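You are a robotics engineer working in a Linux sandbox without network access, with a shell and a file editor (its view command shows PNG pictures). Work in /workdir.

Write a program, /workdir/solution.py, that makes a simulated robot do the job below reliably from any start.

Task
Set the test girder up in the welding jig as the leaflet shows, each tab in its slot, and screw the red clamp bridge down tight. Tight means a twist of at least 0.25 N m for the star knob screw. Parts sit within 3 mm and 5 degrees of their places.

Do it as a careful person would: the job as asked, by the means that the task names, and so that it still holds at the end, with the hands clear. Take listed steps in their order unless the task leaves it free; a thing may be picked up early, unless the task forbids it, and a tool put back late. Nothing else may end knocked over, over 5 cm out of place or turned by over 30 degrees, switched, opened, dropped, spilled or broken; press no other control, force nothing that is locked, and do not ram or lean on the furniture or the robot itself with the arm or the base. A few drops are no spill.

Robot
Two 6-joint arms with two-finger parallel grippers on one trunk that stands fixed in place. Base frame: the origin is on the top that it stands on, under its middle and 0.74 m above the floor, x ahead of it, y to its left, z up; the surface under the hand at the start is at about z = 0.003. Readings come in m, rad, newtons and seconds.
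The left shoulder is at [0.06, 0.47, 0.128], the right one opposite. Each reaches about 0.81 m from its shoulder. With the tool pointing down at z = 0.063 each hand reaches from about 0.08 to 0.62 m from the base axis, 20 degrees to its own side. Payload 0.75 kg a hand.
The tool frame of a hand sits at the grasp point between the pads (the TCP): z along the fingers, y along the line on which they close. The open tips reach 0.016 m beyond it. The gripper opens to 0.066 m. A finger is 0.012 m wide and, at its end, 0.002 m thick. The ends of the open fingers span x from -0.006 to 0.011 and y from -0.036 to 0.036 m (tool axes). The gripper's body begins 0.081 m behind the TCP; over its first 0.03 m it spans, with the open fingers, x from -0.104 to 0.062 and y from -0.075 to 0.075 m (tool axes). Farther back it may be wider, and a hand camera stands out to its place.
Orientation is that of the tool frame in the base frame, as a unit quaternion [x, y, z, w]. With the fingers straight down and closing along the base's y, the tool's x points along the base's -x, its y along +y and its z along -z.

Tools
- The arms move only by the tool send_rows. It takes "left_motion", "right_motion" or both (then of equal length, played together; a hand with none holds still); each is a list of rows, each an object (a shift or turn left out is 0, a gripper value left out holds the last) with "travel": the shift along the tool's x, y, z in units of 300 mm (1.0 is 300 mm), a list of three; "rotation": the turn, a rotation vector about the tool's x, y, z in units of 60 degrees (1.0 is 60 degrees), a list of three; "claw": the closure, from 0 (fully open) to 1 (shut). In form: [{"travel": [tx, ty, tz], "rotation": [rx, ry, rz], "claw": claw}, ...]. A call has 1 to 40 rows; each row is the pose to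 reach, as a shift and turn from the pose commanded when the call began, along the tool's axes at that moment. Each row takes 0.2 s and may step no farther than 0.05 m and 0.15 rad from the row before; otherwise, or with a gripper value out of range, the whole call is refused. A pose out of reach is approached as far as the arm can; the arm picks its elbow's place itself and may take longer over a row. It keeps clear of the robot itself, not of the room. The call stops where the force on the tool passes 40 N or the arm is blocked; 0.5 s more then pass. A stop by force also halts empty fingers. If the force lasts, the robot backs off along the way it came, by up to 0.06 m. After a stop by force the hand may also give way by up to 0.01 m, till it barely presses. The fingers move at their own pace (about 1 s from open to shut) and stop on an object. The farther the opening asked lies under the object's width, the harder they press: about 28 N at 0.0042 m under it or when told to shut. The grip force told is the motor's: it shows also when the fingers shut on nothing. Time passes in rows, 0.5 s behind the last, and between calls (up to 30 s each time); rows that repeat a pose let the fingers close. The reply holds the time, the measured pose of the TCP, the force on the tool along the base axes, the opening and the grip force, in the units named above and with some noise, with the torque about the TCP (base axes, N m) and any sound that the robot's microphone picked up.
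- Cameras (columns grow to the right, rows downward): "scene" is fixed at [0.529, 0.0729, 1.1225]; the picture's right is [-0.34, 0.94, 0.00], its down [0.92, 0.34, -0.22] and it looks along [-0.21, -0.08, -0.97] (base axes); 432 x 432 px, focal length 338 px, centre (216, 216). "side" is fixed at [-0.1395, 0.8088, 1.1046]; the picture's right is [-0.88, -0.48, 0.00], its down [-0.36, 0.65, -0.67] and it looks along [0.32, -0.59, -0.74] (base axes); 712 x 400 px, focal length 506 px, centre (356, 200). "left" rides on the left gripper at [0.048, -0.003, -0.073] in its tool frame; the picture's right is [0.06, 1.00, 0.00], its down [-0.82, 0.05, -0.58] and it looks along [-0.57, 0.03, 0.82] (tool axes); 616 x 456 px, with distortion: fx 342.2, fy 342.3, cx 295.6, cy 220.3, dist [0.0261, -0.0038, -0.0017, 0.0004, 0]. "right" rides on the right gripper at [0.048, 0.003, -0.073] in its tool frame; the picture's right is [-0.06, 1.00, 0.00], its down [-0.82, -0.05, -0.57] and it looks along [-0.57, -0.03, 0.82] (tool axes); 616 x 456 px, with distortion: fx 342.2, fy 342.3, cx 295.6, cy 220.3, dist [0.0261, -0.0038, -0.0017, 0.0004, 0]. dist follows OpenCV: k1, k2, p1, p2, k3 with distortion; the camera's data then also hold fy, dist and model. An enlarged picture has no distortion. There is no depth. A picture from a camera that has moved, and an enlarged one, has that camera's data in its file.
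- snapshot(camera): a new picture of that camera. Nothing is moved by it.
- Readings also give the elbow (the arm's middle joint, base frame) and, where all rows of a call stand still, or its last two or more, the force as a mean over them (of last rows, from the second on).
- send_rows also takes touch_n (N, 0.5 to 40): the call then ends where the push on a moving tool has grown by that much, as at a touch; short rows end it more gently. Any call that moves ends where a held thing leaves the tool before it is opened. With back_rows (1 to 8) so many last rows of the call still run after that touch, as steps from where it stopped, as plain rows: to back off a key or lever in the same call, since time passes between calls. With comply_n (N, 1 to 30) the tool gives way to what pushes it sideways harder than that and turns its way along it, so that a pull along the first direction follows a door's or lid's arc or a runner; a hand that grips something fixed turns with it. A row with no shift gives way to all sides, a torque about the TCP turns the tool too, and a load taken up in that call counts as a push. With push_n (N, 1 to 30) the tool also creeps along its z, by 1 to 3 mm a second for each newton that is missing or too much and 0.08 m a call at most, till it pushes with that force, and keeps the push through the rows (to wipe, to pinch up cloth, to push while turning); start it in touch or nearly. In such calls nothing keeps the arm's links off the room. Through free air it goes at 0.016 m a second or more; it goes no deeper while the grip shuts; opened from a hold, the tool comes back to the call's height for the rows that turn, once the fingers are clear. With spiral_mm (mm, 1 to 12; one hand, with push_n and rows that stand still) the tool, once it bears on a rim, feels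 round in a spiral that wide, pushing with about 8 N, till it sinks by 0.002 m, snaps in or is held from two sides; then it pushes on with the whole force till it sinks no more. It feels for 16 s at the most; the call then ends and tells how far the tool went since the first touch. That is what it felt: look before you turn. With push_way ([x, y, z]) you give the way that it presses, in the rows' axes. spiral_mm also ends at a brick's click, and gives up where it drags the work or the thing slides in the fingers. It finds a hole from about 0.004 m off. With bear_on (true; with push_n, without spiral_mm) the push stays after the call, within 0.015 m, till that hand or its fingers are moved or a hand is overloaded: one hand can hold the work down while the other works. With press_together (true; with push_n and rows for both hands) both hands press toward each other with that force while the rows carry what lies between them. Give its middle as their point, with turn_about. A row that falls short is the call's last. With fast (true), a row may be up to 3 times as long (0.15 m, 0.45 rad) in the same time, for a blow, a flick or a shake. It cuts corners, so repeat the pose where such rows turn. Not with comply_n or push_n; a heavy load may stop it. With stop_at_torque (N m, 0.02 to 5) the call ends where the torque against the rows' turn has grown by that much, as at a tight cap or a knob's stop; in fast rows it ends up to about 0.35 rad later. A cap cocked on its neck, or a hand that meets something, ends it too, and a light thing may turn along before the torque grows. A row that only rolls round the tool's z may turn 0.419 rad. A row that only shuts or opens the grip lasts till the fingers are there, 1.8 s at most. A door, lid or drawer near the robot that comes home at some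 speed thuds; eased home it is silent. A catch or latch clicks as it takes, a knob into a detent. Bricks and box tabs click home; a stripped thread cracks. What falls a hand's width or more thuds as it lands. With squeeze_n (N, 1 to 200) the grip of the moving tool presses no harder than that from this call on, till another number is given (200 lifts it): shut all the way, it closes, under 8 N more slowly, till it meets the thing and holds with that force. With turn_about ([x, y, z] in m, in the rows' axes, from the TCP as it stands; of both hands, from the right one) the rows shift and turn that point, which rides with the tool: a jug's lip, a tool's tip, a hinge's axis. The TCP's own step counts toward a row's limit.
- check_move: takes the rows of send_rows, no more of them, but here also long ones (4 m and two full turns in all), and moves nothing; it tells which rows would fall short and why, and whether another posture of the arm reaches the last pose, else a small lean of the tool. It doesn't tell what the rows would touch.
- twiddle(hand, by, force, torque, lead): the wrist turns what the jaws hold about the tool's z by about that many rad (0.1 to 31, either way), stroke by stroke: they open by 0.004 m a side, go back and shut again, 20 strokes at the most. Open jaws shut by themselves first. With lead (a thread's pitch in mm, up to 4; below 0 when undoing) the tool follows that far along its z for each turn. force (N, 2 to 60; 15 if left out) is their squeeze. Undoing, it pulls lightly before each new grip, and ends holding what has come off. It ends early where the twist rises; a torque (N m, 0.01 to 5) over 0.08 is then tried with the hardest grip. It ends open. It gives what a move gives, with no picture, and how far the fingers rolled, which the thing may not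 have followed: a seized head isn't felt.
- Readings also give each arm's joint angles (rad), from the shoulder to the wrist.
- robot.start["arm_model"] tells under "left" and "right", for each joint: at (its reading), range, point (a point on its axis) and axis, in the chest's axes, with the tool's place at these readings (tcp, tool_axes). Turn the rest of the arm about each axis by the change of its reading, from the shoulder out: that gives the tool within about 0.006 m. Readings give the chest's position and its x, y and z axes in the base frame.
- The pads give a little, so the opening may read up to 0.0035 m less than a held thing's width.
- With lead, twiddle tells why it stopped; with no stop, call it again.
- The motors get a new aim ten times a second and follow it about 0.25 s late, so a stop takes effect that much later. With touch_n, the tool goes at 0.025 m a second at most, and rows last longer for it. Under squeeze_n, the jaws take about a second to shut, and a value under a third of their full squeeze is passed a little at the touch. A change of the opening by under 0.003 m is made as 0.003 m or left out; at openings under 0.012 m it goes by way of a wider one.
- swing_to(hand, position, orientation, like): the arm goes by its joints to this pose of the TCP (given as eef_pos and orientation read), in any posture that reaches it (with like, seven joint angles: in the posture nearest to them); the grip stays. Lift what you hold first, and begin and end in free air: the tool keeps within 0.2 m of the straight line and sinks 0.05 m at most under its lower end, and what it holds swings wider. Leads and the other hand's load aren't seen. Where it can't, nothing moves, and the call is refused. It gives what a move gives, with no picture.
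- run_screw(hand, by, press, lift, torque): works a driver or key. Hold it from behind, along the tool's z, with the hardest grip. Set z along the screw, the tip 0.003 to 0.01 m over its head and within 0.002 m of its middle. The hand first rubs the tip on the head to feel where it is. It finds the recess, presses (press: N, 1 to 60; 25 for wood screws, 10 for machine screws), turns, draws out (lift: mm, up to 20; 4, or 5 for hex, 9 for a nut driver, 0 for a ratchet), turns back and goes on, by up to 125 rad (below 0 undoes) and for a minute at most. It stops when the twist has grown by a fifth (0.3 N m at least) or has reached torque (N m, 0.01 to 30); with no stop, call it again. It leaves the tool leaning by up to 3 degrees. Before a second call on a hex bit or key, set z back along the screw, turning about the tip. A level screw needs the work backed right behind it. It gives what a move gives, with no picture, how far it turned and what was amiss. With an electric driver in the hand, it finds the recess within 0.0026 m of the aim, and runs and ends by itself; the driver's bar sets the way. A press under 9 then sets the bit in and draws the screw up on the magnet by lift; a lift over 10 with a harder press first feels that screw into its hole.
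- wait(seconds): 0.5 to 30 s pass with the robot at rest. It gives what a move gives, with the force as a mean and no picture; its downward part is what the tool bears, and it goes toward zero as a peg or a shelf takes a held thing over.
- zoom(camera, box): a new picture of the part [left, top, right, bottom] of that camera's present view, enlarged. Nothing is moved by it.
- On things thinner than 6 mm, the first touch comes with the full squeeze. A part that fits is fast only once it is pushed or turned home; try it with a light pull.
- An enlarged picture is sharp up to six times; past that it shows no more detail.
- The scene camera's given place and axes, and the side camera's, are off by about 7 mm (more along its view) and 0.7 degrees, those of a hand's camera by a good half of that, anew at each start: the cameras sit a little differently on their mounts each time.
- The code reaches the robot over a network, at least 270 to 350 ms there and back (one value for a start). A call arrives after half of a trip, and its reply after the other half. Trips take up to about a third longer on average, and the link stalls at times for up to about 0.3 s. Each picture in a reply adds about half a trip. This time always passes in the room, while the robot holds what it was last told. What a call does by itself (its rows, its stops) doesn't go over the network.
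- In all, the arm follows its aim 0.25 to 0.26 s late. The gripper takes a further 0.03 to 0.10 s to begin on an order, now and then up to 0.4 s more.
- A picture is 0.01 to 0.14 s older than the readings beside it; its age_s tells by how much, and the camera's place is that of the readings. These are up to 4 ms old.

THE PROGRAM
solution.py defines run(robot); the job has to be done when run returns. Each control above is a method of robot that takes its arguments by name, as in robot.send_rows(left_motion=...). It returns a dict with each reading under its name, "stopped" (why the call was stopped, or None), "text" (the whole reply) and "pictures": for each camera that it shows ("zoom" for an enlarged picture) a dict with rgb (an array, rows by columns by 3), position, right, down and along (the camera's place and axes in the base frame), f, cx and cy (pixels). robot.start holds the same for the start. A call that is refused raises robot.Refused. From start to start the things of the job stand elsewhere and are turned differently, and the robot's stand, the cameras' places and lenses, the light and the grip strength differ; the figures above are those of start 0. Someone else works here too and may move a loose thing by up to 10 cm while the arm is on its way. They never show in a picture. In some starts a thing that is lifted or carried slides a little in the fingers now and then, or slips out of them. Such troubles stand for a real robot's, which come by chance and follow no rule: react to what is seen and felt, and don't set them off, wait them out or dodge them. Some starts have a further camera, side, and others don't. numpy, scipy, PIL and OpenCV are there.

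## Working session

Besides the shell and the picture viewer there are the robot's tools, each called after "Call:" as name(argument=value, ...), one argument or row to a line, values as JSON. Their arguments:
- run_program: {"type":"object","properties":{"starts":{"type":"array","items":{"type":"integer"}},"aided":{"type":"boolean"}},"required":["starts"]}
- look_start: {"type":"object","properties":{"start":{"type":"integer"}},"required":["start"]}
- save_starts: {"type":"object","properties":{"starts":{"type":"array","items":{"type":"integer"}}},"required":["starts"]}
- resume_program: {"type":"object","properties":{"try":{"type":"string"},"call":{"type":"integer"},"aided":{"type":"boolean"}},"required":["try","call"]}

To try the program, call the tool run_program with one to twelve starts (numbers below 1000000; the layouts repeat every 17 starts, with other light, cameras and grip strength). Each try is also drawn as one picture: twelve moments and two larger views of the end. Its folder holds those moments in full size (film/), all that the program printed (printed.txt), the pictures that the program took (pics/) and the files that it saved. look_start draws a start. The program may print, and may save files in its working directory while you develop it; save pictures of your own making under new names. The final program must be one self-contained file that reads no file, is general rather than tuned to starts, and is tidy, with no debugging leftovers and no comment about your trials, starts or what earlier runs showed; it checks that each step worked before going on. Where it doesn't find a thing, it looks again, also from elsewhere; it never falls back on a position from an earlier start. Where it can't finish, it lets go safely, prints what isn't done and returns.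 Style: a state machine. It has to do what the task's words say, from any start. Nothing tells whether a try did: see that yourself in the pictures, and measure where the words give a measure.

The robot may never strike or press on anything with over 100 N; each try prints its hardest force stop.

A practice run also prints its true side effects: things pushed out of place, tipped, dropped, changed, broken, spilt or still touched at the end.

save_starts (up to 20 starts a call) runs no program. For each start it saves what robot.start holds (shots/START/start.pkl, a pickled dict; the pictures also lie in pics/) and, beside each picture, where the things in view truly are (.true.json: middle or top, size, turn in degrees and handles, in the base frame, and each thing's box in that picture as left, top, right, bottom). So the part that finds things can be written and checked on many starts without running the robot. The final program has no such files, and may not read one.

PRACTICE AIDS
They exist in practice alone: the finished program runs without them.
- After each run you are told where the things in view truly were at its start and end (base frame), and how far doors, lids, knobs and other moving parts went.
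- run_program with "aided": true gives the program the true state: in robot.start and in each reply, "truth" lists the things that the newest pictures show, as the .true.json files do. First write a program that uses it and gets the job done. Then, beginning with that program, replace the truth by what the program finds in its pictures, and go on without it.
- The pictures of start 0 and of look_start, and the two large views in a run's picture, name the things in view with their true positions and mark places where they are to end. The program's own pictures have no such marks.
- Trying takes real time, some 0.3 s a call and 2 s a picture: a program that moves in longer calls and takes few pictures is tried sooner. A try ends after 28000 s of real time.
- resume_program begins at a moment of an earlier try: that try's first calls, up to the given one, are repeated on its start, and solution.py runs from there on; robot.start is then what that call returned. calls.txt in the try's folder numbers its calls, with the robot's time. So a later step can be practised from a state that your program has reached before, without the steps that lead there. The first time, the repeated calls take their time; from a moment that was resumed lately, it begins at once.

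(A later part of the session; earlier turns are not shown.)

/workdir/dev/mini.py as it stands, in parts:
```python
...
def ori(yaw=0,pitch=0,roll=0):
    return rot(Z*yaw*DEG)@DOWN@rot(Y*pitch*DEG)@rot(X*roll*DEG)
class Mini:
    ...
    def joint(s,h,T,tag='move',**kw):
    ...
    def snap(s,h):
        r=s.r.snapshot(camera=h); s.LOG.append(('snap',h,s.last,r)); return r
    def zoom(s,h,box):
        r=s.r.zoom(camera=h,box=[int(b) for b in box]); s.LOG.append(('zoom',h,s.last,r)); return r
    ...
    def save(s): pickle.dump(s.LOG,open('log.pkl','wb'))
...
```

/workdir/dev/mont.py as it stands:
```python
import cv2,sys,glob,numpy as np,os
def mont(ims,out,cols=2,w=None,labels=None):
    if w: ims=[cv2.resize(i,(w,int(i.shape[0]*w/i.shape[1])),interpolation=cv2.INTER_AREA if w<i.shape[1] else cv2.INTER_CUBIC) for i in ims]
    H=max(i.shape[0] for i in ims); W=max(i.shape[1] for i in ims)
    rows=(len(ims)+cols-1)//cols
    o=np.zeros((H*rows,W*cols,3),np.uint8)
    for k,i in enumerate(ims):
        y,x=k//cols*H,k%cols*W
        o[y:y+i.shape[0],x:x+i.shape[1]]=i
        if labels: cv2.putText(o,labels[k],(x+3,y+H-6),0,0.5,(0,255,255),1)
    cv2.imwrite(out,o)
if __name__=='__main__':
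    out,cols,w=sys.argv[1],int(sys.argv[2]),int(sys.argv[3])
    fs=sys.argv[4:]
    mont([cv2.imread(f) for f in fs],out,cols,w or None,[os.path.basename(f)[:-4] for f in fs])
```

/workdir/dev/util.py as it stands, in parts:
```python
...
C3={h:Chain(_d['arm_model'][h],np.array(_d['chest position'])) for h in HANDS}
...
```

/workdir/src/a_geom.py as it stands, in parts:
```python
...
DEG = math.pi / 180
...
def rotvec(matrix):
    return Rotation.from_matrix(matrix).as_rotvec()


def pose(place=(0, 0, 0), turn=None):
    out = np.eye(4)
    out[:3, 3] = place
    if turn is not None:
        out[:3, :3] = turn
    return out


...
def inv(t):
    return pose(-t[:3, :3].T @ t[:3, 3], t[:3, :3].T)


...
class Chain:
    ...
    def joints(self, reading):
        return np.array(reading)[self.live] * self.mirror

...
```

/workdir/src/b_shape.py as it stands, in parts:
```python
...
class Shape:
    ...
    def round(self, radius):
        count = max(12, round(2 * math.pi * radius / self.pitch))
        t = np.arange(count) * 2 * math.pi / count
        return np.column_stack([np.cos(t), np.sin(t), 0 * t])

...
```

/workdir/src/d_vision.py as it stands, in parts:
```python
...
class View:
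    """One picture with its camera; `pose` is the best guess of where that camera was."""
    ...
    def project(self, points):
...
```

View /workdir/dev/a.png

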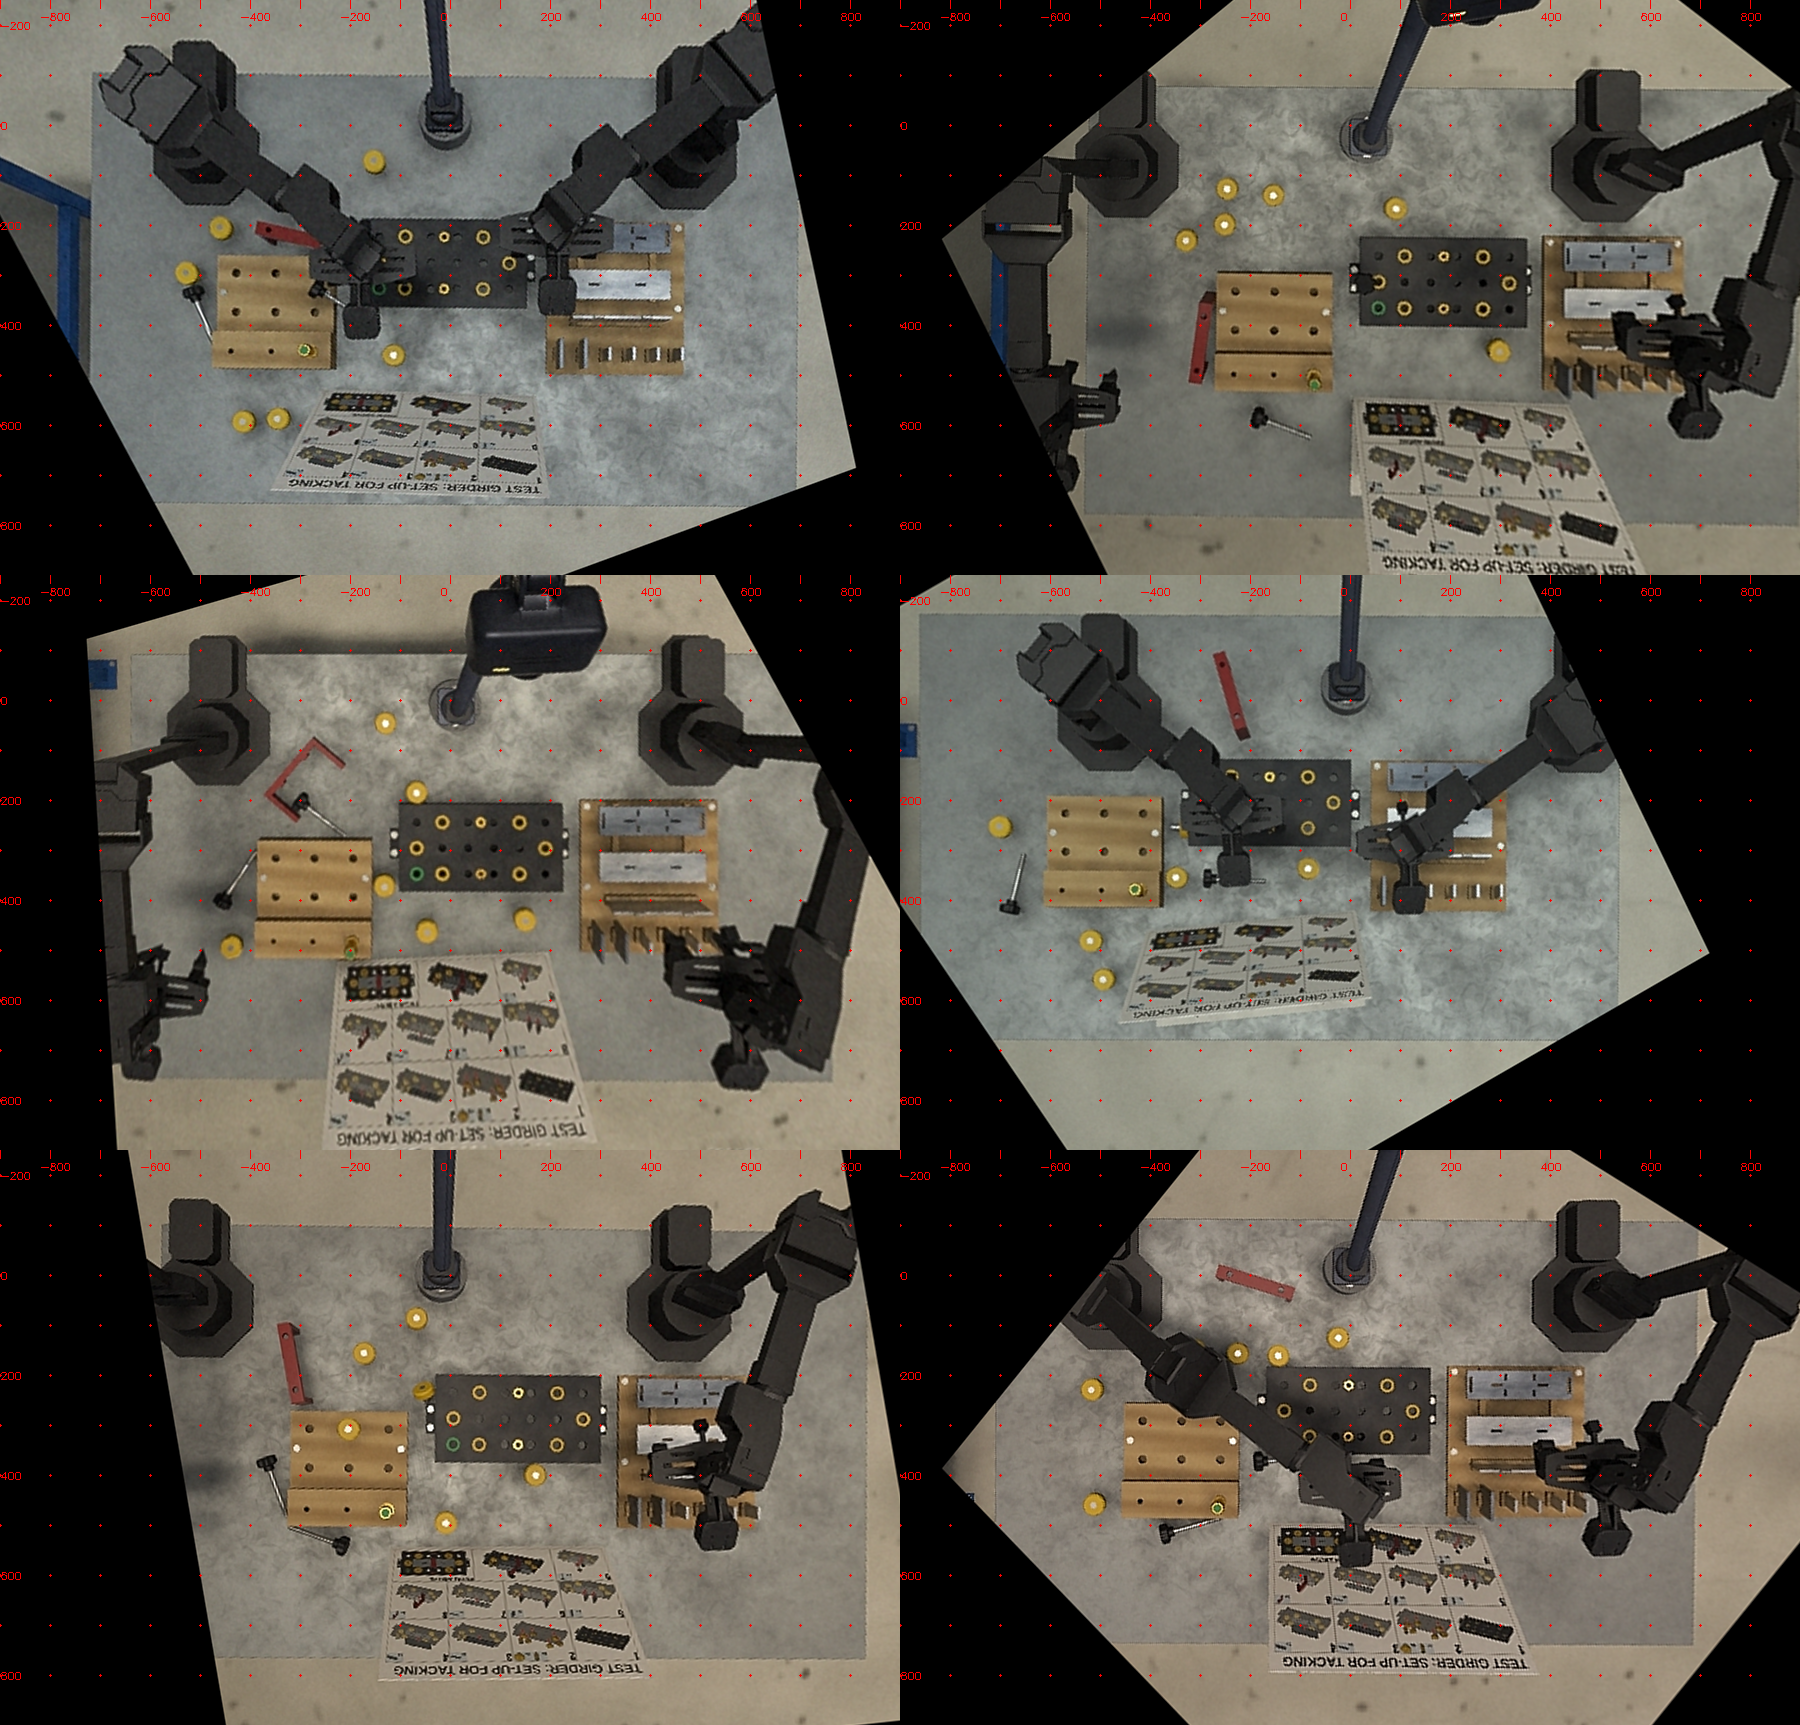

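```bash
cd /workdir; cat > solution.py <<'E'
import sys,time
sys.path[:0]=['/workdir/dev','/workdir/src']
from mini import *
from d_vision import View
def run(robot):
    t0=time.time(); m=Mini(robot)
    for h,s in (('left',1),('right',-1)):
        c=m.C[h]; a=s*95*DEG
        m.joint(h,pose([0.06+0.25*np.cos(a),s*0.47+0.25*np.sin(a),0.25],ori(s*95)))
    v=View(m.snap('scene')['pictures']['scene'])
    for x in (0.1,0.45):
        for y in (-0.55,-0.2,0.15,0.5):
            c=np.clip(v.project(np.array([x,y,0.])),72,360)
            m.zoom('scene',np.r_[c-72,c+72])
    m.LOG.append(('start',None,None,robot.start))
    m.save(); print(time.strftime('%H:%M:%S',time.gmtime(t0)),round(time.time()-t0),'side' in robot.start['pictures'])
E
```

```text
(no output)
```

Call:
run_program(
  starts=[17,18,19,20],
)

```text
start 17: the program ran to its end; ended at 15 s after 11 calls; force stops 0; side effects: none; picture: runs/008_start17/film.png
truly, at the start (base frame, m): dark bottom flange middle [0.226, 0.335, 0.023], turned -90.0 degrees; bright top flange middle [0.316, 0.335, 0.023], turned -90.0 degrees; long web plate middle [0.385, 0.335, 0.04], turned -90.0 degrees; narrow stiffener middle [0.452, 0.447, 0.037], turned -90.0 degrees; narrow stiffener middle [0.452, 0.402, 0.037], turned -90.0 degrees; narrow stiffener middle [0.452, 0.357, 0.037], turned -90.0 degrees; narrow stiffener middle [0.452, 0.312, 0.037], turned -90.0 degrees; girder end plate middle [0.452, 0.267, 0.037], turned -90.0 degrees; girder end plate middle [0.452, 0.222, 0.037], turned -90.0 degrees; yellow stop disc middle [0.084, -0.136, 0.017], turned 58.0 degrees; yellow stop disc middle [0.586, -0.384, 0.017], turned -176.0 degrees; yellow stop disc middle [0.214, -0.43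, 0.017], turned -158.0 degrees; yellow stop disc middle [0.302, -0.494, 0.017], turned 121.0 degrees; yellow stop disc middle [0.456, -0.096, 0.017], turned 162.0 degrees; yellow stop disc middle [0.58, -0.317, 0.017], turned 161.0 degrees; brass earth stud middle [0.452, -0.249, 0.058], turned -90.0 degrees
truly, at the end (base frame, m): dark bottom flange middle [0.226, 0.335, 0.023], turned -90.0 degrees; bright top flange middle [0.316, 0.335, 0.023], turned -90.0 degrees; long web plate middle [0.385, 0.335, 0.04], turned -90.0 degrees; narrow stiffener middle [0.452, 0.447, 0.037], turned -90.0 degrees; narrow stiffener middle [0.452, 0.402, 0.037], turned -90.0 degrees; narrow stiffener middle [0.452, 0.357, 0.037], turned -90.0 degrees; narrow stiffener middle [0.452, 0.312, 0.037], turned -90.0 degrees; girder end plate middle [0.452, 0.267, 0.037], turned -90.0 degrees; girder end plate middle [0.452, 0.222, 0.037], turned -90.0 degrees; yellow stop disc middle [0.084, -0.136, 0.017], turned 58.0 degrees; yellow stop disc middle [0.586, -0.384, 0.017], turned -176.0 degrees; yellow stop disc middle [0.214, -0.43, 0.017], turned -158.0 degrees; yellow stop disc middle [0.302, -0.494, 0.017], turned 121.0 degrees; yellow stop disc middle [0.456, -0.096, 0.017], turned 162.0 degrees; yellow stop disc middle [0.58, -0.317, 0.017], turned 161.0 degrees; brass earth stud middle [0.452, -0.249, 0.058], turned -90.0 degrees
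! 0 None ["left hand out of reach, approached as far as the arm can: row 16 (row 16: the arm would meet the robot's body; short by 0.016 m and 0.035 rad)"]
! 1 None ["right hand out of reach, approached as far as the arm can: row 22 (row 22: the arm would meet the robot's body; short by 0.017 m and 0.035 rad)"]
11:10:26 20 True

start 18: the program ran to its end; ended at 10 s after 11 calls; force stops 0; side effects: none; picture: runs/008_start18/film.png
truly, at the start (base frame, m): dark bottom flange middle [0.226, 0.485, 0.023], turned -90.0 degrees; bright top flange middle [0.316, 0.485, 0.023], turned -90.0 degrees; long web plate middle [0.385, 0.485, 0.04], turned -90.0 degrees; narrow stiffener middle [0.452, 0.597, 0.037], turned -90.0 degrees; narrow stiffener middle [0.452, 0.552, 0.037], turned -90.0 degrees; narrow stiffener middle [0.452, 0.507, 0.037], turned -90.0 degrees; narrow stiffener middle [0.452, 0.462, 0.037], turned -90.0 degrees; girder end plate middle [0.452, 0.417, 0.037], turned -90.0 degrees; girder end plate middle [0.452, 0.372, 0.037], turned -90.0 degrees; yellow stop disc middle [0.137, 0.057, 0.017], turned -103.0 degrees; yellow stop disc middle [0.102, -0.268, 0.017], turned 12.0 degrees; yellow stop disc middle [0.202, -0.346, 0.017], turned 136.0 degrees; yellow stop disc middle [0.408, 0.256, 0.017], turned -24.0 degrees; yellow stop disc middle [0.113, -0.178, 0.017], turned 92.0 degrees; yellow stop disc middle [0.171, -0.272, 0.017], turned 100.0 degrees; brass earth stud middle [0.452, -0.099, 0.058], turned -90.0 degrees
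truly, at the end (base frame, m): dark bottom flange middle [0.226, 0.485, 0.023], turned -90.0 degrees; bright top flange middle [0.316, 0.485, 0.023], turned -90.0 degrees; long web plate middle [0.385, 0.485, 0.04], turned -90.0 degrees; narrow stiffener middle [0.452, 0.597, 0.037], turned -90.0 degrees; narrow stiffener middle [0.452, 0.552, 0.037], turned -90.0 degrees; narrow stiffener middle [0.452, 0.507, 0.037], turned -90.0 degrees; narrow stiffener middle [0.452, 0.462, 0.037], turned -90.0 degrees; girder end plate middle [0.452, 0.417, 0.037], turned -90.0 degrees; girder end plate middle [0.452, 0.372, 0.037], turned -90.0 degrees; yellow stop disc middle [0.137, 0.057, 0.017], turned -103.0 degrees; yellow stop disc middle [0.102, -0.268, 0.017], turned 12.0 degrees; yellow stop disc middle [0.202, -0.346, 0.017], turned 136.0 degrees; yellow stop disc middle [0.408, 0.256, 0.017], turned -24.0 degrees; yellow stop disc middle [0.113, -0.178, 0.017], turned 92.0 degrees; yellow stop disc middle [0.171, -0.272, 0.017], turned 100.0 degrees; brass earth stud middle [0.452, -0.099, 0.058], turned -90.0 degrees
! 0 None ["left hand out of reach, approached as far as the arm can: row 9 (row 9: the arm would meet the robot's body; short by 0.03 m and 0.122 rad)"]
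! 1 None ["right hand out of reach, approached as far as the arm can: row 9 (row 9: the arm would meet the robot's body; short by 0.003 m and 0.017 rad)"]
11:10:24 13 True

start 19: the program ran to its end; ended at 14 s after 11 calls; force stops 0; side effects: none; picture: runs/008_start19/film.png
truly, at the start (base frame, m): dark bottom flange middle [0.226, 0.385, 0.023], turned -90.0 degrees; bright top flange middle [0.319, 0.384, 0.023], turned -93.0 degrees; long web plate middle [0.385, 0.385, 0.04], turned -90.0 degrees; narrow stiffener middle [0.452, 0.497, 0.037], turned -90.0 degrees; narrow stiffener middle [0.452, 0.452, 0.037], turned -90.0 degrees; narrow stiffener middle [0.452, 0.407, 0.037], turned -90.0 degrees; narrow stiffener middle [0.452, 0.362, 0.037], turned -90.0 degrees; girder end plate middle [0.452, 0.317, 0.037], turned -90.0 degrees; girder end plate middle [0.452, 0.272, 0.037], turned -90.0 degrees; yellow stop disc middle [0.434, 0.054, 0.017], turned 115.0 degrees; yellow stop disc middle [0.057, -0.154, 0.017], turned -110.0 degrees; yellow stop disc middle [0.538, -0.239, 0.017], turned -77.0 degrees; yellow stop disc middle [0.095, -0.043, 0.017], turned -69.0 degrees; yellow stop disc middle [0.451, -0.038, 0.017], turned -2.0 degrees; yellow stop disc middle [0.316, -0.439, 0.017], turned -130.0 degrees; brass earth stud middle [0.452, -0.199, 0.058], turned -90.0 degrees
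truly, at the end (base frame, m): dark bottom flange middle [0.226, 0.385, 0.023], turned -90.0 degrees; bright top flange middle [0.319, 0.384, 0.023], turned -93.0 degrees; long web plate middle [0.385, 0.385, 0.04], turned -90.0 degrees; narrow stiffener middle [0.452, 0.497, 0.037], turned -90.0 degrees; narrow stiffener middle [0.452, 0.452, 0.037], turned -90.0 degrees; narrow stiffener middle [0.452, 0.407, 0.037], turned -90.0 degrees; narrow stiffener middle [0.452, 0.362, 0.037], turned -90.0 degrees; girder end plate middle [0.452, 0.317, 0.037], turned -90.0 degrees; girder end plate middle [0.452, 0.272, 0.037], turned -90.0 degrees; yellow stop disc middle [0.434, 0.054, 0.017], turned 115.0 degrees; yellow stop disc middle [0.057, -0.154, 0.017], turned -110.0 degrees; yellow stop disc middle [0.538, -0.239, 0.017], turned -77.0 degrees; yellow stop disc middle [0.095, -0.043, 0.017], turned -69.0 degrees; yellow stop disc middle [0.451, -0.038, 0.017], turned -2.0 degrees; yellow stop disc middle [0.316, -0.439, 0.017], turned -130.0 degrees; brass earth stud middle [0.452, -0.199, 0.058], turned -90.0 degrees
! 0 None ["left hand out of reach, approached as far as the arm can: row 11 (row 11: the arm would meet the robot's body; short by 0.009 m and 0.017 rad)"]
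! 1 None ["right hand out of reach, approached as far as the arm can: row 27 (row 27: the arm would meet the robot's body; short by 0.011 m and 0.017 rad)"]
11:10:25 18 True

start 20: the program ran to its end; ended at 13 s after 11 calls; force stops 0; side effects: none; picture: runs/008_start20/film.png
truly, at the start (base frame, m): dark bottom flange middle [0.226, 0.385, 0.023], turned -90.0 degrees; bright top flange middle [0.316, 0.385, 0.023], turned -90.0 degrees; long web plate middle [0.385, 0.385, 0.04], turned -90.0 degrees; narrow stiffener middle [0.452, 0.497, 0.037], turned -90.0 degrees; narrow stiffener middle [0.452, 0.452, 0.037], turned -90.0 degrees; narrow stiffener middle [0.452, 0.407, 0.037], turned -90.0 degrees; narrow stiffener middle [0.452, 0.362, 0.037], turned -90.0 degrees; girder end plate middle [0.452, 0.317, 0.037], turned -90.0 degrees; girder end plate middle [0.452, 0.272, 0.037], turned -90.0 degrees; yellow stop disc middle [0.035, -0.136, 0.017], turned -95.0 degrees; yellow stop disc middle [0.44, -0.055, 0.017], turned -67.0 degrees; yellow stop disc middle [0.352, -0.138, 0.017], turned -109.0 degrees; yellow stop disc middle [0.417, 0.135, 0.017], turned 49.0 degrees; yellow stop disc middle [0.17, -0.075, 0.017], turned 42.0 degrees; yellow stop disc middle [0.471, -0.437, 0.017], turned 117.0 degrees; brass earth stud middle [0.452, -0.199, 0.058], turned -90.0 degrees
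truly, at the end (base frame, m): dark bottom flange middle [0.226, 0.385, 0.023], turned -90.0 degrees; bright top flange middle [0.316, 0.385, 0.023], turned -90.0 degrees; long web plate middle [0.385, 0.385, 0.04], turned -90.0 degrees; narrow stiffener middle [0.452, 0.497, 0.037], turned -90.0 degrees; narrow stiffener middle [0.452, 0.452, 0.037], turned -90.0 degrees; narrow stiffener middle [0.452, 0.407, 0.037], turned -90.0 degrees; narrow stiffener middle [0.452, 0.362, 0.037], turned -90.0 degrees; girder end plate middle [0.452, 0.317, 0.037], turned -90.0 degrees; girder end plate middle [0.452, 0.272, 0.037], turned -90.0 degrees; yellow stop disc middle [0.035, -0.136, 0.017], turned -95.0 degrees; yellow stop disc middle [0.44, -0.055, 0.017], turned -67.0 degrees; yellow stop disc middle [0.352, -0.138, 0.017], turned -109.0 degrees; yellow stop disc middle [0.417, 0.135, 0.017], turned 49.0 degrees; yellow stop disc middle [0.17, -0.075, 0.017], turned 42.0 degrees; yellow stop disc middle [0.471, -0.437, 0.017], turned 117.0 degrees; brass earth stud middle [0.452, -0.199, 0.058], turned -90.0 degrees
! 0 None ["left hand out of reach, approached as far as the arm can: row 10 (row 10: the arm would meet the robot's body; short by 0.02 m and 0.07 rad)"]
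! 1 None ["right hand out of reach, approached as far as the arm can: row 26 (row 26: the arm would meet the robot's body; short by 0.003 m and 0.0 rad)"]
11:10:25 15 True
```

```bash
ls /workdir/runs
```

```text
002_start3
003_start3
004_start3
005_start3
006_start3
007_start3
008_start17
008_start18
008_start19
008_start20
```

```bash
cd /workdir; python3 - <<'E'
import sys; sys.path[:0]=['dev','src']
from util import *
for n in (17,18,19,20):
    L=pickle.load(open(f'runs/008_start{n}/log.pkl','rb'))
    for e in L[:2]: print(n,e[1],C3[e[1]].joints(e[3][e[1]+'_joint angles']),np.array(e[3][e[1]+'_eef_pos']))
print(C3['left'].range.T, C3['right'].range.T)
E
cat > solution.py <<'E'
import sys,time
sys.path[:0]=['/workdir/dev','/workdir/src']
from mini import *
def probe(m,h,poses):
    T0=m.cmd[h]; rows=[]
    for T in poses:
        D=inv(T0)@T; rows.append(dict(travel=list(D[:3,3]/0.3),rotation=list(rotvec(D[:3,:3])/(np.pi/3))))
    r=m.r.check_move(**{h+'_motion':rows}); return r
def run(robot):
    m=Mini(robot); f=open('out.txt','w')
    for h,s in (('left',1),('right',-1)):
        m.joint(h,pose([0.06+0.3*np.cos(1.2),s*(0.47+0.3*np.sin(1.2)),0.25],ori(s*69)))
    for h,s in (('right',-1),('left',1)):
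      for rad,z,pitch in ((0.2,0.25,0),(0.25,0.25,0),(0.3,0.25,0),(0.4,0.25,0),(0.17,0.04,0),(0.22,0.04,0),(0.3,0.04,0),(0.36,0.04,0),(0.45,0.04,0),(0.45,0.15,0)):
        for sg in (1,-1):
            P=[pose([0.06+rad*np.cos(a*DEG),s*0.47+rad*np.sin(a*DEG),z if i else 0.25],ori(a)) for i,a in enumerate([sg*40]+list(sg*np.arange(40,135,2.5)))]
            r=probe(m,h,P)
            print(h,rad,z,sg,r['text'][:330].replace('\n',' | '),file=f)
      if h=='right': print(r.keys(),file=f)
E
```

```text
17 left [ 1.14 -0.23  1.76 -0.02  1.65 -0.14] [0.18 0.72 0.25]
17 right [-1.14 -0.17  1.68  0.02  1.67  0.17] [ 0.19 -0.74  0.25]
18 left [ 1.14 -0.34  1.85 -0.01  1.65  0.02] [0.17 0.7  0.25]
18 right [-1.13 -0.25  1.83  0.01  1.58 -0.  ] [ 0.18 -0.72  0.23]
19 left [ 1.14 -0.31  1.76 -0.01  1.72 -0.14] [0.17 0.7  0.27]
19 right [-1.14 -0.1   1.6   0.02  1.7   0.2 ] [ 0.2  -0.76  0.25]
20 left [ 1.14 -0.3   1.84 -0.01  1.63 -0.07] [0.17 0.71 0.24]
20 right [-1.14 -0.13  1.63  0.02  1.69  0.2 ] [ 0.19 -0.75  0.25]
[[-3.05 -1.82  0.03 -3.05 -1.83 -3.05]
 [ 3.05  1.22  3.11  3.05  2.2   3.05]] [[-3.05 -1.82  0.03 -3.05 -1.83 -3.05]
 [ 3.05  1.22  3.11  3.05  2.2   3.05]]
```

Call:
run_program(
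  starts=[20],
)

```text
start 20: the program ran to its end; ended at 23 s after 42 calls; force stops 0; side effects: none; picture: runs/009_start20/film.png
truly, at the start (base frame, m): dark bottom flange middle [0.226, 0.385, 0.023], turned -90.0 degrees; bright top flange middle [0.316, 0.385, 0.023], turned -90.0 degrees; long web plate middle [0.385, 0.385, 0.04], turned -90.0 degrees; narrow stiffener middle [0.452, 0.497, 0.037], turned -90.0 degrees; narrow stiffener middle [0.452, 0.452, 0.037], turned -90.0 degrees; narrow stiffener middle [0.452, 0.407, 0.037], turned -90.0 degrees; narrow stiffener middle [0.452, 0.362, 0.037], turned -90.0 degrees; girder end plate middle [0.452, 0.317, 0.037], turned -90.0 degrees; girder end plate middle [0.452, 0.272, 0.037], turned -90.0 degrees; yellow stop disc middle [0.035, -0.136, 0.017], turned -95.0 degrees; yellow stop disc middle [0.44, -0.055, 0.017], turned -67.0 degrees; yellow stop disc middle [0.352, -0.138, 0.017], turned -109.0 degrees; yellow stop disc middle [0.417, 0.135, 0.017], turned 49.0 degrees; yellow stop disc middle [0.17, -0.075, 0.017], turned 42.0 degrees; yellow stop disc middle [0.471, -0.437, 0.017], turned 117.0 degrees; brass earth stud middle [0.452, -0.199, 0.058], turned -90.0 degrees
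truly, at the end (base frame, m): dark bottom flange middle [0.226, 0.385, 0.023], turned -90.0 degrees; bright top flange middle [0.316, 0.385, 0.023], turned -90.0 degrees; long web plate middle [0.385, 0.385, 0.04], turned -90.0 degrees; narrow stiffener middle [0.452, 0.497, 0.037], turned -90.0 degrees; narrow stiffener middle [0.452, 0.452, 0.037], turned -90.0 degrees; narrow stiffener middle [0.452, 0.407, 0.037], turned -90.0 degrees; narrow stiffener middle [0.452, 0.362, 0.037], turned -90.0 degrees; girder end plate middle [0.452, 0.317, 0.037], turned -90.0 degrees; girder end plate middle [0.452, 0.272, 0.037], turned -90.0 degrees; yellow stop disc middle [0.035, -0.136, 0.017], turned -95.0 degrees; yellow stop disc middle [0.44, -0.055, 0.017], turned -67.0 degrees; yellow stop disc middle [0.352, -0.138, 0.017], turned -109.0 degrees; yellow stop disc middle [0.417, 0.135, 0.017], turned 49.0 degrees; yellow stop disc middle [0.17, -0.075, 0.017], turned 42.0 degrees; yellow stop disc middle [0.471, -0.437, 0.017], turned 117.0 degrees; brass earth stud middle [0.452, -0.199, 0.058], turned -90.0 degrees
! 0 None ["left hand out of reach, approached as far as the arm can: row 10 (row 10: the arm would meet the robot's body; short by 0.019 m and 0.052 rad)"]
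! 1 None ["right hand out of reach, approached as far as the arm can: row 27 (row 27: the arm would meet the robot's body; short by 0.024 m and 0.035 rad)"]
```

```bash
cd /workdir; cut -c1-260 runs/009_start20/out.txt
```

```text
right 0.2 0.25 1 right hand would fall short: row 17, 18, 19, 20, 21, 22, 23, 24, 25, 26, 27, 28, 29, 30, 31, 32, 33, 34, 35, 36, 37, 38, 39 (row 17: the arm would meet the robot's body; short by 0.009 m and 0.052 rad; no clear posture reaches the last pose fr
right 0.2 0.25 -1 right hand would fall short: row 13, 14, 15, 16, 17, 18, 19, 20, 21, 22, 23, 24, 25, 26, 27, 28, 29, 30, 31, 32, 33, 34, 35, 36, 37, 38, 39 (row 13: the arm would meet the robot's body; short by 0.008 m and 0.052 rad; no clear posture reaches
right 0.25 0.25 1 right hand would fall short: row 17, 18, 19, 20, 21, 22, 23, 24, 25, 26, 27, 28, 29, 30, 31, 32, 33, 34, 35, 36, 37, 38, 39 (row 17: the arm would meet the robot's body; short by 0.01 m and 0.035 rad; no clear posture reaches the last pose fr
right 0.25 0.25 -1 right hand would fall short: row 13, 14, 15, 16, 17, 18, 19, 20, 21, 22, 23, 24, 25, 26, 27, 28, 29, 30, 31, 32, 33, 34, 35, 36, 37, 38, 39 (row 13: the arm would meet the robot's body; short by 0.01 m and 0.052 rad; no clear posture reaches
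right 0.3 0.25 1 right hand would fall short: row 17, 18, 19, 20, 21, 22, 23, 24, 25, 26, 27, 28, 29, 30, 31, 32, 33, 34, 35, 36, 37, 38, 39 (row 17: the arm would meet the robot's body; short by 0.01 m and 0.035 rad; no clear posture reaches the last pose fro
right 0.3 0.25 -1 right hand would fall short: row 13, 14, 15, 16, 17, 18, 19, 20, 21, 22, 23, 24, 25, 26, 27, 28, 29, 30, 31, 32, 33, 34, 35, 36, 37, 38, 39 (row 13: the arm would meet the robot's body; short by 0.011 m and 0.035 rad; no clear posture reaches
right 0.4 0.25 1 right hand would fall short: row 17, 18, 19, 20, 21, 22, 23, 24, 25, 26, 27, 28, 29, 30, 31, 32, 33, 34, 35, 36, 37, 38, 39 (row 17: the arm would meet the robot's body; short by 0.012 m and 0.035 rad; no clear posture reaches the last pose fr
right 0.4 0.25 -1 right hand would fall short: row 13, 14, 15, 16, 17, 18, 19, 20, 21, 22, 23, 24, 25, 26, 27, 28, 29, 30, 31, 32, 33, 34, 35, 36, 37, 38, 39 (row 13: the arm would meet the robot's body; short by 0.015 m and 0.035 rad; no clear posture reaches
right 0.17 0.04 1 right hand would fall short: row 17, 18, 19, 20, 21, 22, 23, 24, 25, 26, 27, 28, 29, 30, 31, 32, 33, 34, 35, 36, 37, 38, 39 (row 17: the arm would meet the robot's body; short by 0.005 m and 0.035 rad; no clear posture reaches the last pose f
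right 0.17 0.04 -1 right hand would fall short: row 13, 14, 15, 16, 17, 18, 19, 20, 21, 22, 23, 24, 25, 26, 27, 28, 29, 30, 31, 32, 33, 34, 35, 36, 37, 38, 39 (row 13: the arm would meet the robot's body; short by 0.007 m and 0.035 rad; no clear posture reache
right 0.22 0.04 1 right hand would fall short: row 17, 18, 19, 20, 21, 22, 23, 24, 25, 26, 27, 28, 29, 30, 31, 32, 33, 34, 35, 36, 37, 38, 39 (row 17: the arm would meet the robot's body; short by 0.005 m and 0.017 rad; no clear posture reaches the last pose f
right 0.22 0.04 -1 right hand would fall short: row 13, 14, 15, 16, 17, 18, 19, 20, 21, 22, 23, 24, 25, 26, 27, 28, 29, 30, 31, 32, 33, 34, 35, 36, 37, 38, 39 (row 13: the arm would meet the robot's body; short by 0.009 m and 0.035 rad; no clear posture reache
right 0.3 0.04 1 right hand would fall short: row 17, 18, 19, 20, 21, 22, 23, 24, 25, 26, 27, 28, 29, 30, 31, 32, 33, 34, 35, 36, 37, 38, 39 (row 17: the arm would meet the robot's body; short by 0.006 m and 0.017 rad; no clear posture reaches the last pose fr
right 0.3 0.04 -1 right hand would fall short: row 13, 14, 15, 16, 17, 18, 19, 20, 21, 22, 23, 24, 25, 26, 27, 28, 29, 30, 31, 32, 33, 34, 35, 36, 37, 38, 39 (row 13: the arm would meet the robot's body; short by 0.011 m and 0.035 rad; no clear posture reaches
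right 0.36 0.04 1 right hand would fall short: row 17, 18, 19, 20, 21, 22, 23, 24, 25, 26, 27, 28, 29, 30, 31, 32, 33, 34, 35, 36, 37, 38, 39 (row 17: the arm would meet the robot's body; short by 0.007 m and 0.017 rad; no clear posture reaches the last pose f
right 0.36 0.04 -1 right hand would fall short: row 13, 14, 15, 16, 17, 18, 19, 20, 21, 22, 23, 24, 25, 26, 27, 28, 29, 30, 31, 32, 33, 34, 35, 36, 37, 38, 39 (row 13: the arm would meet the robot's body; short by 0.012 m and 0.035 rad; no clear posture reache
right 0.45 0.04 1 right hand would fall short: row 17, 18, 19, 20, 21, 22, 23, 24, 25, 26, 27, 28, 29, 30, 31, 32, 33, 34, 35, 36, 37, 38, 39 (row 17: the arm would meet the robot's body; short by 0.009 m and 0.017 rad; no clear posture reaches the last pose f
right 0.45 0.04 -1 right hand would fall short: row 13, 14, 15, 16, 17, 18, 19, 20, 21, 22, 23, 24, 25, 26, 27, 28, 29, 30, 31, 32, 33, 34, 35, 36, 37, 38, 39 (row 13: the arm would meet the robot's body; short by 0.016 m and 0.035 rad; no clear posture reache
right 0.45 0.15 1 right hand would fall short: row 17, 18, 19, 20, 21, 22, 23, 24, 25, 26, 27, 28, 29, 30, 31, 32, 33, 34, 35, 36, 37, 38, 39 (row 17: the arm would meet the robot's body; short by 0.009 m and 0.017 rad; no clear posture reaches the last pose f
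right 0.45 0.15 -1 right hand would fall short: row 13, 14, 15, 16, 17, 18, 19, 20, 21, 22, 23, 24, 25, 26, 27, 28, 29, 30, 31, 32, 33, 34, 35, 36, 37, 38, 39 (row 13: the arm would meet the robot's body; short by 0.015 m and 0.035 rad; no clear posture reache
dict_keys(['stopped', 'text', 'right hand would fall short', 'pictures'])
left 0.2 0.25 1 left hand would fall short: row 13, 14, 15, 16, 17, 18, 19, 20, 21, 22, 23, 24, 25, 26, 27, 28, 29, 30, 31, 32, 33, 34, 35, 36, 37, 38, 39 (row 13: the arm would meet the robot's body; short by 0.01 m and 0.052 rad; no clear posture reaches the
left 0.2 0.25 -1 left hand would fall short: row 17, 18, 19, 20, 21, 22, 23, 24, 25, 26, 27, 28, 29, 30, 31, 32, 33, 34, 35, 36, 37, 38, 39 (row 17: the arm would meet the robot's body; short by 0.003 m and 0.017 rad; no clear posture reaches the last pose fro
left 0.25 0.25 1 left hand would fall short: row 13, 14, 15, 16, 17, 18, 19, 20, 21, 22, 23, 24, 25, 26, 27, 28, 29, 30, 31, 32, 33, 34, 35, 36, 37, 38, 39 (row 13: the arm would meet the robot's body; short by 0.012 m and 0.052 rad; no clear posture reaches t
left 0.25 0.25 -1 left hand would fall short: row 17, 18, 19, 20, 21, 22, 23, 24, 25, 26, 27, 28, 29, 30, 31, 32, 33, 34, 35, 36, 37, 38, 39 (row 17: the arm would meet the robot's body; short by 0.004 m and 0.017 rad; no clear posture reaches the last pose fr
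left 0.3 0.25 1 left hand would fall short: row 13, 14, 15, 16, 17, 18, 19, 20, 21, 22, 23, 24, 25, 26, 27, 28, 29, 30, 31, 32, 33, 34, 35, 36, 37, 38, 39 (row 13: the arm would meet the robot's body; short by 0.013 m and 0.052 rad; no clear posture reaches th
left 0.3 0.25 -1 left hand would fall short: row 17, 18, 19, 20, 21, 22, 23, 24, 25, 26, 27, 28, 29, 30, 31, 32, 33, 34, 35, 36, 37, 38, 39 (row 17: the arm would meet the robot's body; short by 0.004 m and 0.017 rad; no clear posture reaches the last pose fro
left 0.4 0.25 1 left hand would fall short: row 13, 14, 15, 16, 17, 18, 19, 20, 21, 22, 23, 24, 25, 26, 27, 28, 29, 30, 31, 32, 33, 34, 35, 36, 37, 38, 39 (row 13: the arm would meet the robot's body; short by 0.017 m and 0.052 rad; no clear posture reaches th
left 0.4 0.25 -1 left hand would fall short: row 17, 18, 19, 20, 21, 22, 23, 24, 25, 26, 27, 28, 29, 30, 31, 32, 33, 34, 35, 36, 37, 38, 39 (row 17: the arm would meet the robot's body; short by 0.005 m and 0.017 rad; no clear posture reaches the last pose fro
left 0.17 0.04 1 left hand would fall short: row 13, 14, 15, 16, 17, 18, 19, 20, 21, 22, 23, 24, 25, 26, 27, 28, 29, 30, 31, 32, 33, 34, 35, 36, 37, 38, 39 (row 13: the arm would meet the robot's body; short by 0.009 m and 0.052 rad; no clear posture reaches t
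left 0.17 0.04 -1 left hand would fall short: row 18, 19, 20, 21, 22, 23, 24, 25, 26, 27, 28, 29, 30, 31, 32, 33, 34, 35, 36, 37, 38, 39 (row 18: the arm would meet the robot's body; short by 0.009 m and 0.052 rad; no clear posture reaches the last pose from h
left 0.22 0.04 1 left hand would fall short: row 13, 14, 15, 16, 17, 18, 19, 20, 21, 22, 23, 24, 25, 26, 27, 28, 29, 30, 31, 32, 33, 34, 35, 36, 37, 38, 39 (row 13: the arm would meet the robot's body; short by 0.011 m and 0.052 rad; no clear posture reaches t
left 0.22 0.04 -1 left hand would fall short: row 18, 19, 20, 21, 22, 23, 24, 25, 26, 27, 28, 29, 30, 31, 32, 33, 34, 35, 36, 37, 38, 39 (row 18: the arm would meet the robot's body; short by 0.012 m and 0.052 rad; no clear posture reaches the last pose from h
left 0.3 0.04 1 left hand would fall short: row 13, 14, 15, 16, 17, 18, 19, 20, 21, 22, 23, 24, 25, 26, 27, 28, 29, 30, 31, 32, 33, 34, 35, 36, 37, 38, 39 (row 13: the arm would meet the robot's body; short by 0.014 m and 0.052 rad; no clear posture reaches th
left 0.3 0.04 -1 left hand would fall short: row 18, 19, 20, 21, 22, 23, 24, 25, 26, 27, 28, 29, 30, 31, 32, 33, 34, 35, 36, 37, 38, 39 (row 18: the arm would meet the robot's body; short by 0.015 m and 0.052 rad; no clear posture reaches the last pose from he
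left 0.36 0.04 1 left hand would fall short: row 13, 14, 15, 16, 17, 18, 19, 20, 21, 22, 23, 24, 25, 26, 27, 28, 29, 30, 31, 32, 33, 34, 35, 36, 37, 38, 39 (row 13: the arm would meet the robot's body; short by 0.015 m and 0.035 rad; no clear posture reaches t
left 0.36 0.04 -1 left hand would fall short: row 17, 18, 19, 20, 21, 22, 23, 24, 25, 26, 27, 28, 29, 30, 31, 32, 33, 34, 35, 36, 37, 38, 39 (row 17: the arm would meet the robot's body; short by 0.003 m and 0.0 rad; no clear posture reaches the last pose from
left 0.45 0.04 1 left hand would fall short: row 13, 14, 15, 16, 17, 18, 19, 20, 21, 22, 23, 24, 25, 26, 27, 28, 29, 30, 31, 32, 33, 34, 35, 36, 37, 38, 39 (row 13: the arm would meet the robot's body; short by 0.02 m and 0.035 rad; no clear posture reaches th
left 0.45 0.04 -1 left hand would fall short: row 17, 18, 19, 20, 21, 22, 23, 24, 25, 26, 27, 28, 29, 30, 31, 32, 33, 34, 35, 36, 37, 38, 39 (row 17: the arm would meet the robot's body; short by 0.004 m and 0.0 rad; no clear posture reaches the last pose from
left 0.45 0.15 1 left hand would fall short: row 13, 14, 15, 16, 17, 18, 19, 20, 21, 22, 23, 24, 25, 26, 27, 28, 29, 30, 31, 32, 33, 34, 35, 36, 37, 38, 39 (row 13: the arm would meet the robot's body; short by 0.019 m and 0.035 rad; no clear posture reaches t
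left 0.45 0.15 -1 left hand would fall short: row 17, 18, 19, 20, 21, 22, 23, 24, 25, 26, 27, 28, 29, 30, 31, 32, 33, 34, 35, 36, 37, 38, 39 (row 17: the arm would meet the robot's body; short by 0.005 m and 0.017 rad; no clear posture reaches the last pose fr
```

```bash
cd /workdir; head -1 runs/009_start20/out.txt | cut -c200-; cat > solution.py <<'E'
import sys,time
sys.path[:0]=['/workdir/dev','/workdir/src']
from mini import *
from d_vision import View
def probe(m,h,poses):
    T0=m.cmd[h]; rows=[]
    for T in poses:
        D=inv(T0)@T; rows.append(dict(travel=list(D[:3,3]/0.3),rotation=list(rotvec(D[:3,:3])/(np.pi/3))))
    r=m.r.check_move(**{h+'_motion':rows}); return r
def run(robot):
    t0=time.time(); m=Mini(robot); f=open('out.txt','w')
    for h,s in (('left',1),('right',-1)):
        c=m.C[h]; a=s*62*DEG
        m.joint(h,pose([0.06+0.3*np.cos(a),s*0.47+0.3*np.sin(a),0.25],ori(s*62)))
    v=View(m.snap('scene')['pictures']['scene'])
    for x in (0.1,0.45):
        for y in (-0.55,-0.2,0.15,0.5):
            c=np.clip(v.project(np.array([x,y,0.])),72,360)
            m.zoom('scene',np.r_[c-72,c+72])
    m.LOG.append(('start',None,None,robot.start))
    m.save(); print(time.strftime('%H:%M:%S',time.gmtime(t0)),round(time.time()-t0),'side' in robot.start['pictures'])
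    h='right'
    for a in (76,77,78,80,85,90,95,100,110,130,160):
        T=pose([0.06+0.3*np.cos(a*DEG),-0.47+0.3*np.sin(a*DEG),0.2],ori(a))
        print(a,probe(m,h,[T])['text'],file=f)
    for a in (90,):
        T=pose([0.06+0.3*np.cos(a*DEG),-0.47+0.3*np.sin(a*DEG),0.2],ori(a))
        try: print(robot.swing_to(hand=h,position=list(T[:3,3]),orientation=list(Rotation.from_matrix(T[:3,:3]).as_quat()))['text'],file=f)
        except robot.Refused as e: print('refused',e,file=f)
E
```

```text
09 m and 0.052 rad; no clear posture reaches the last pose from here)
```

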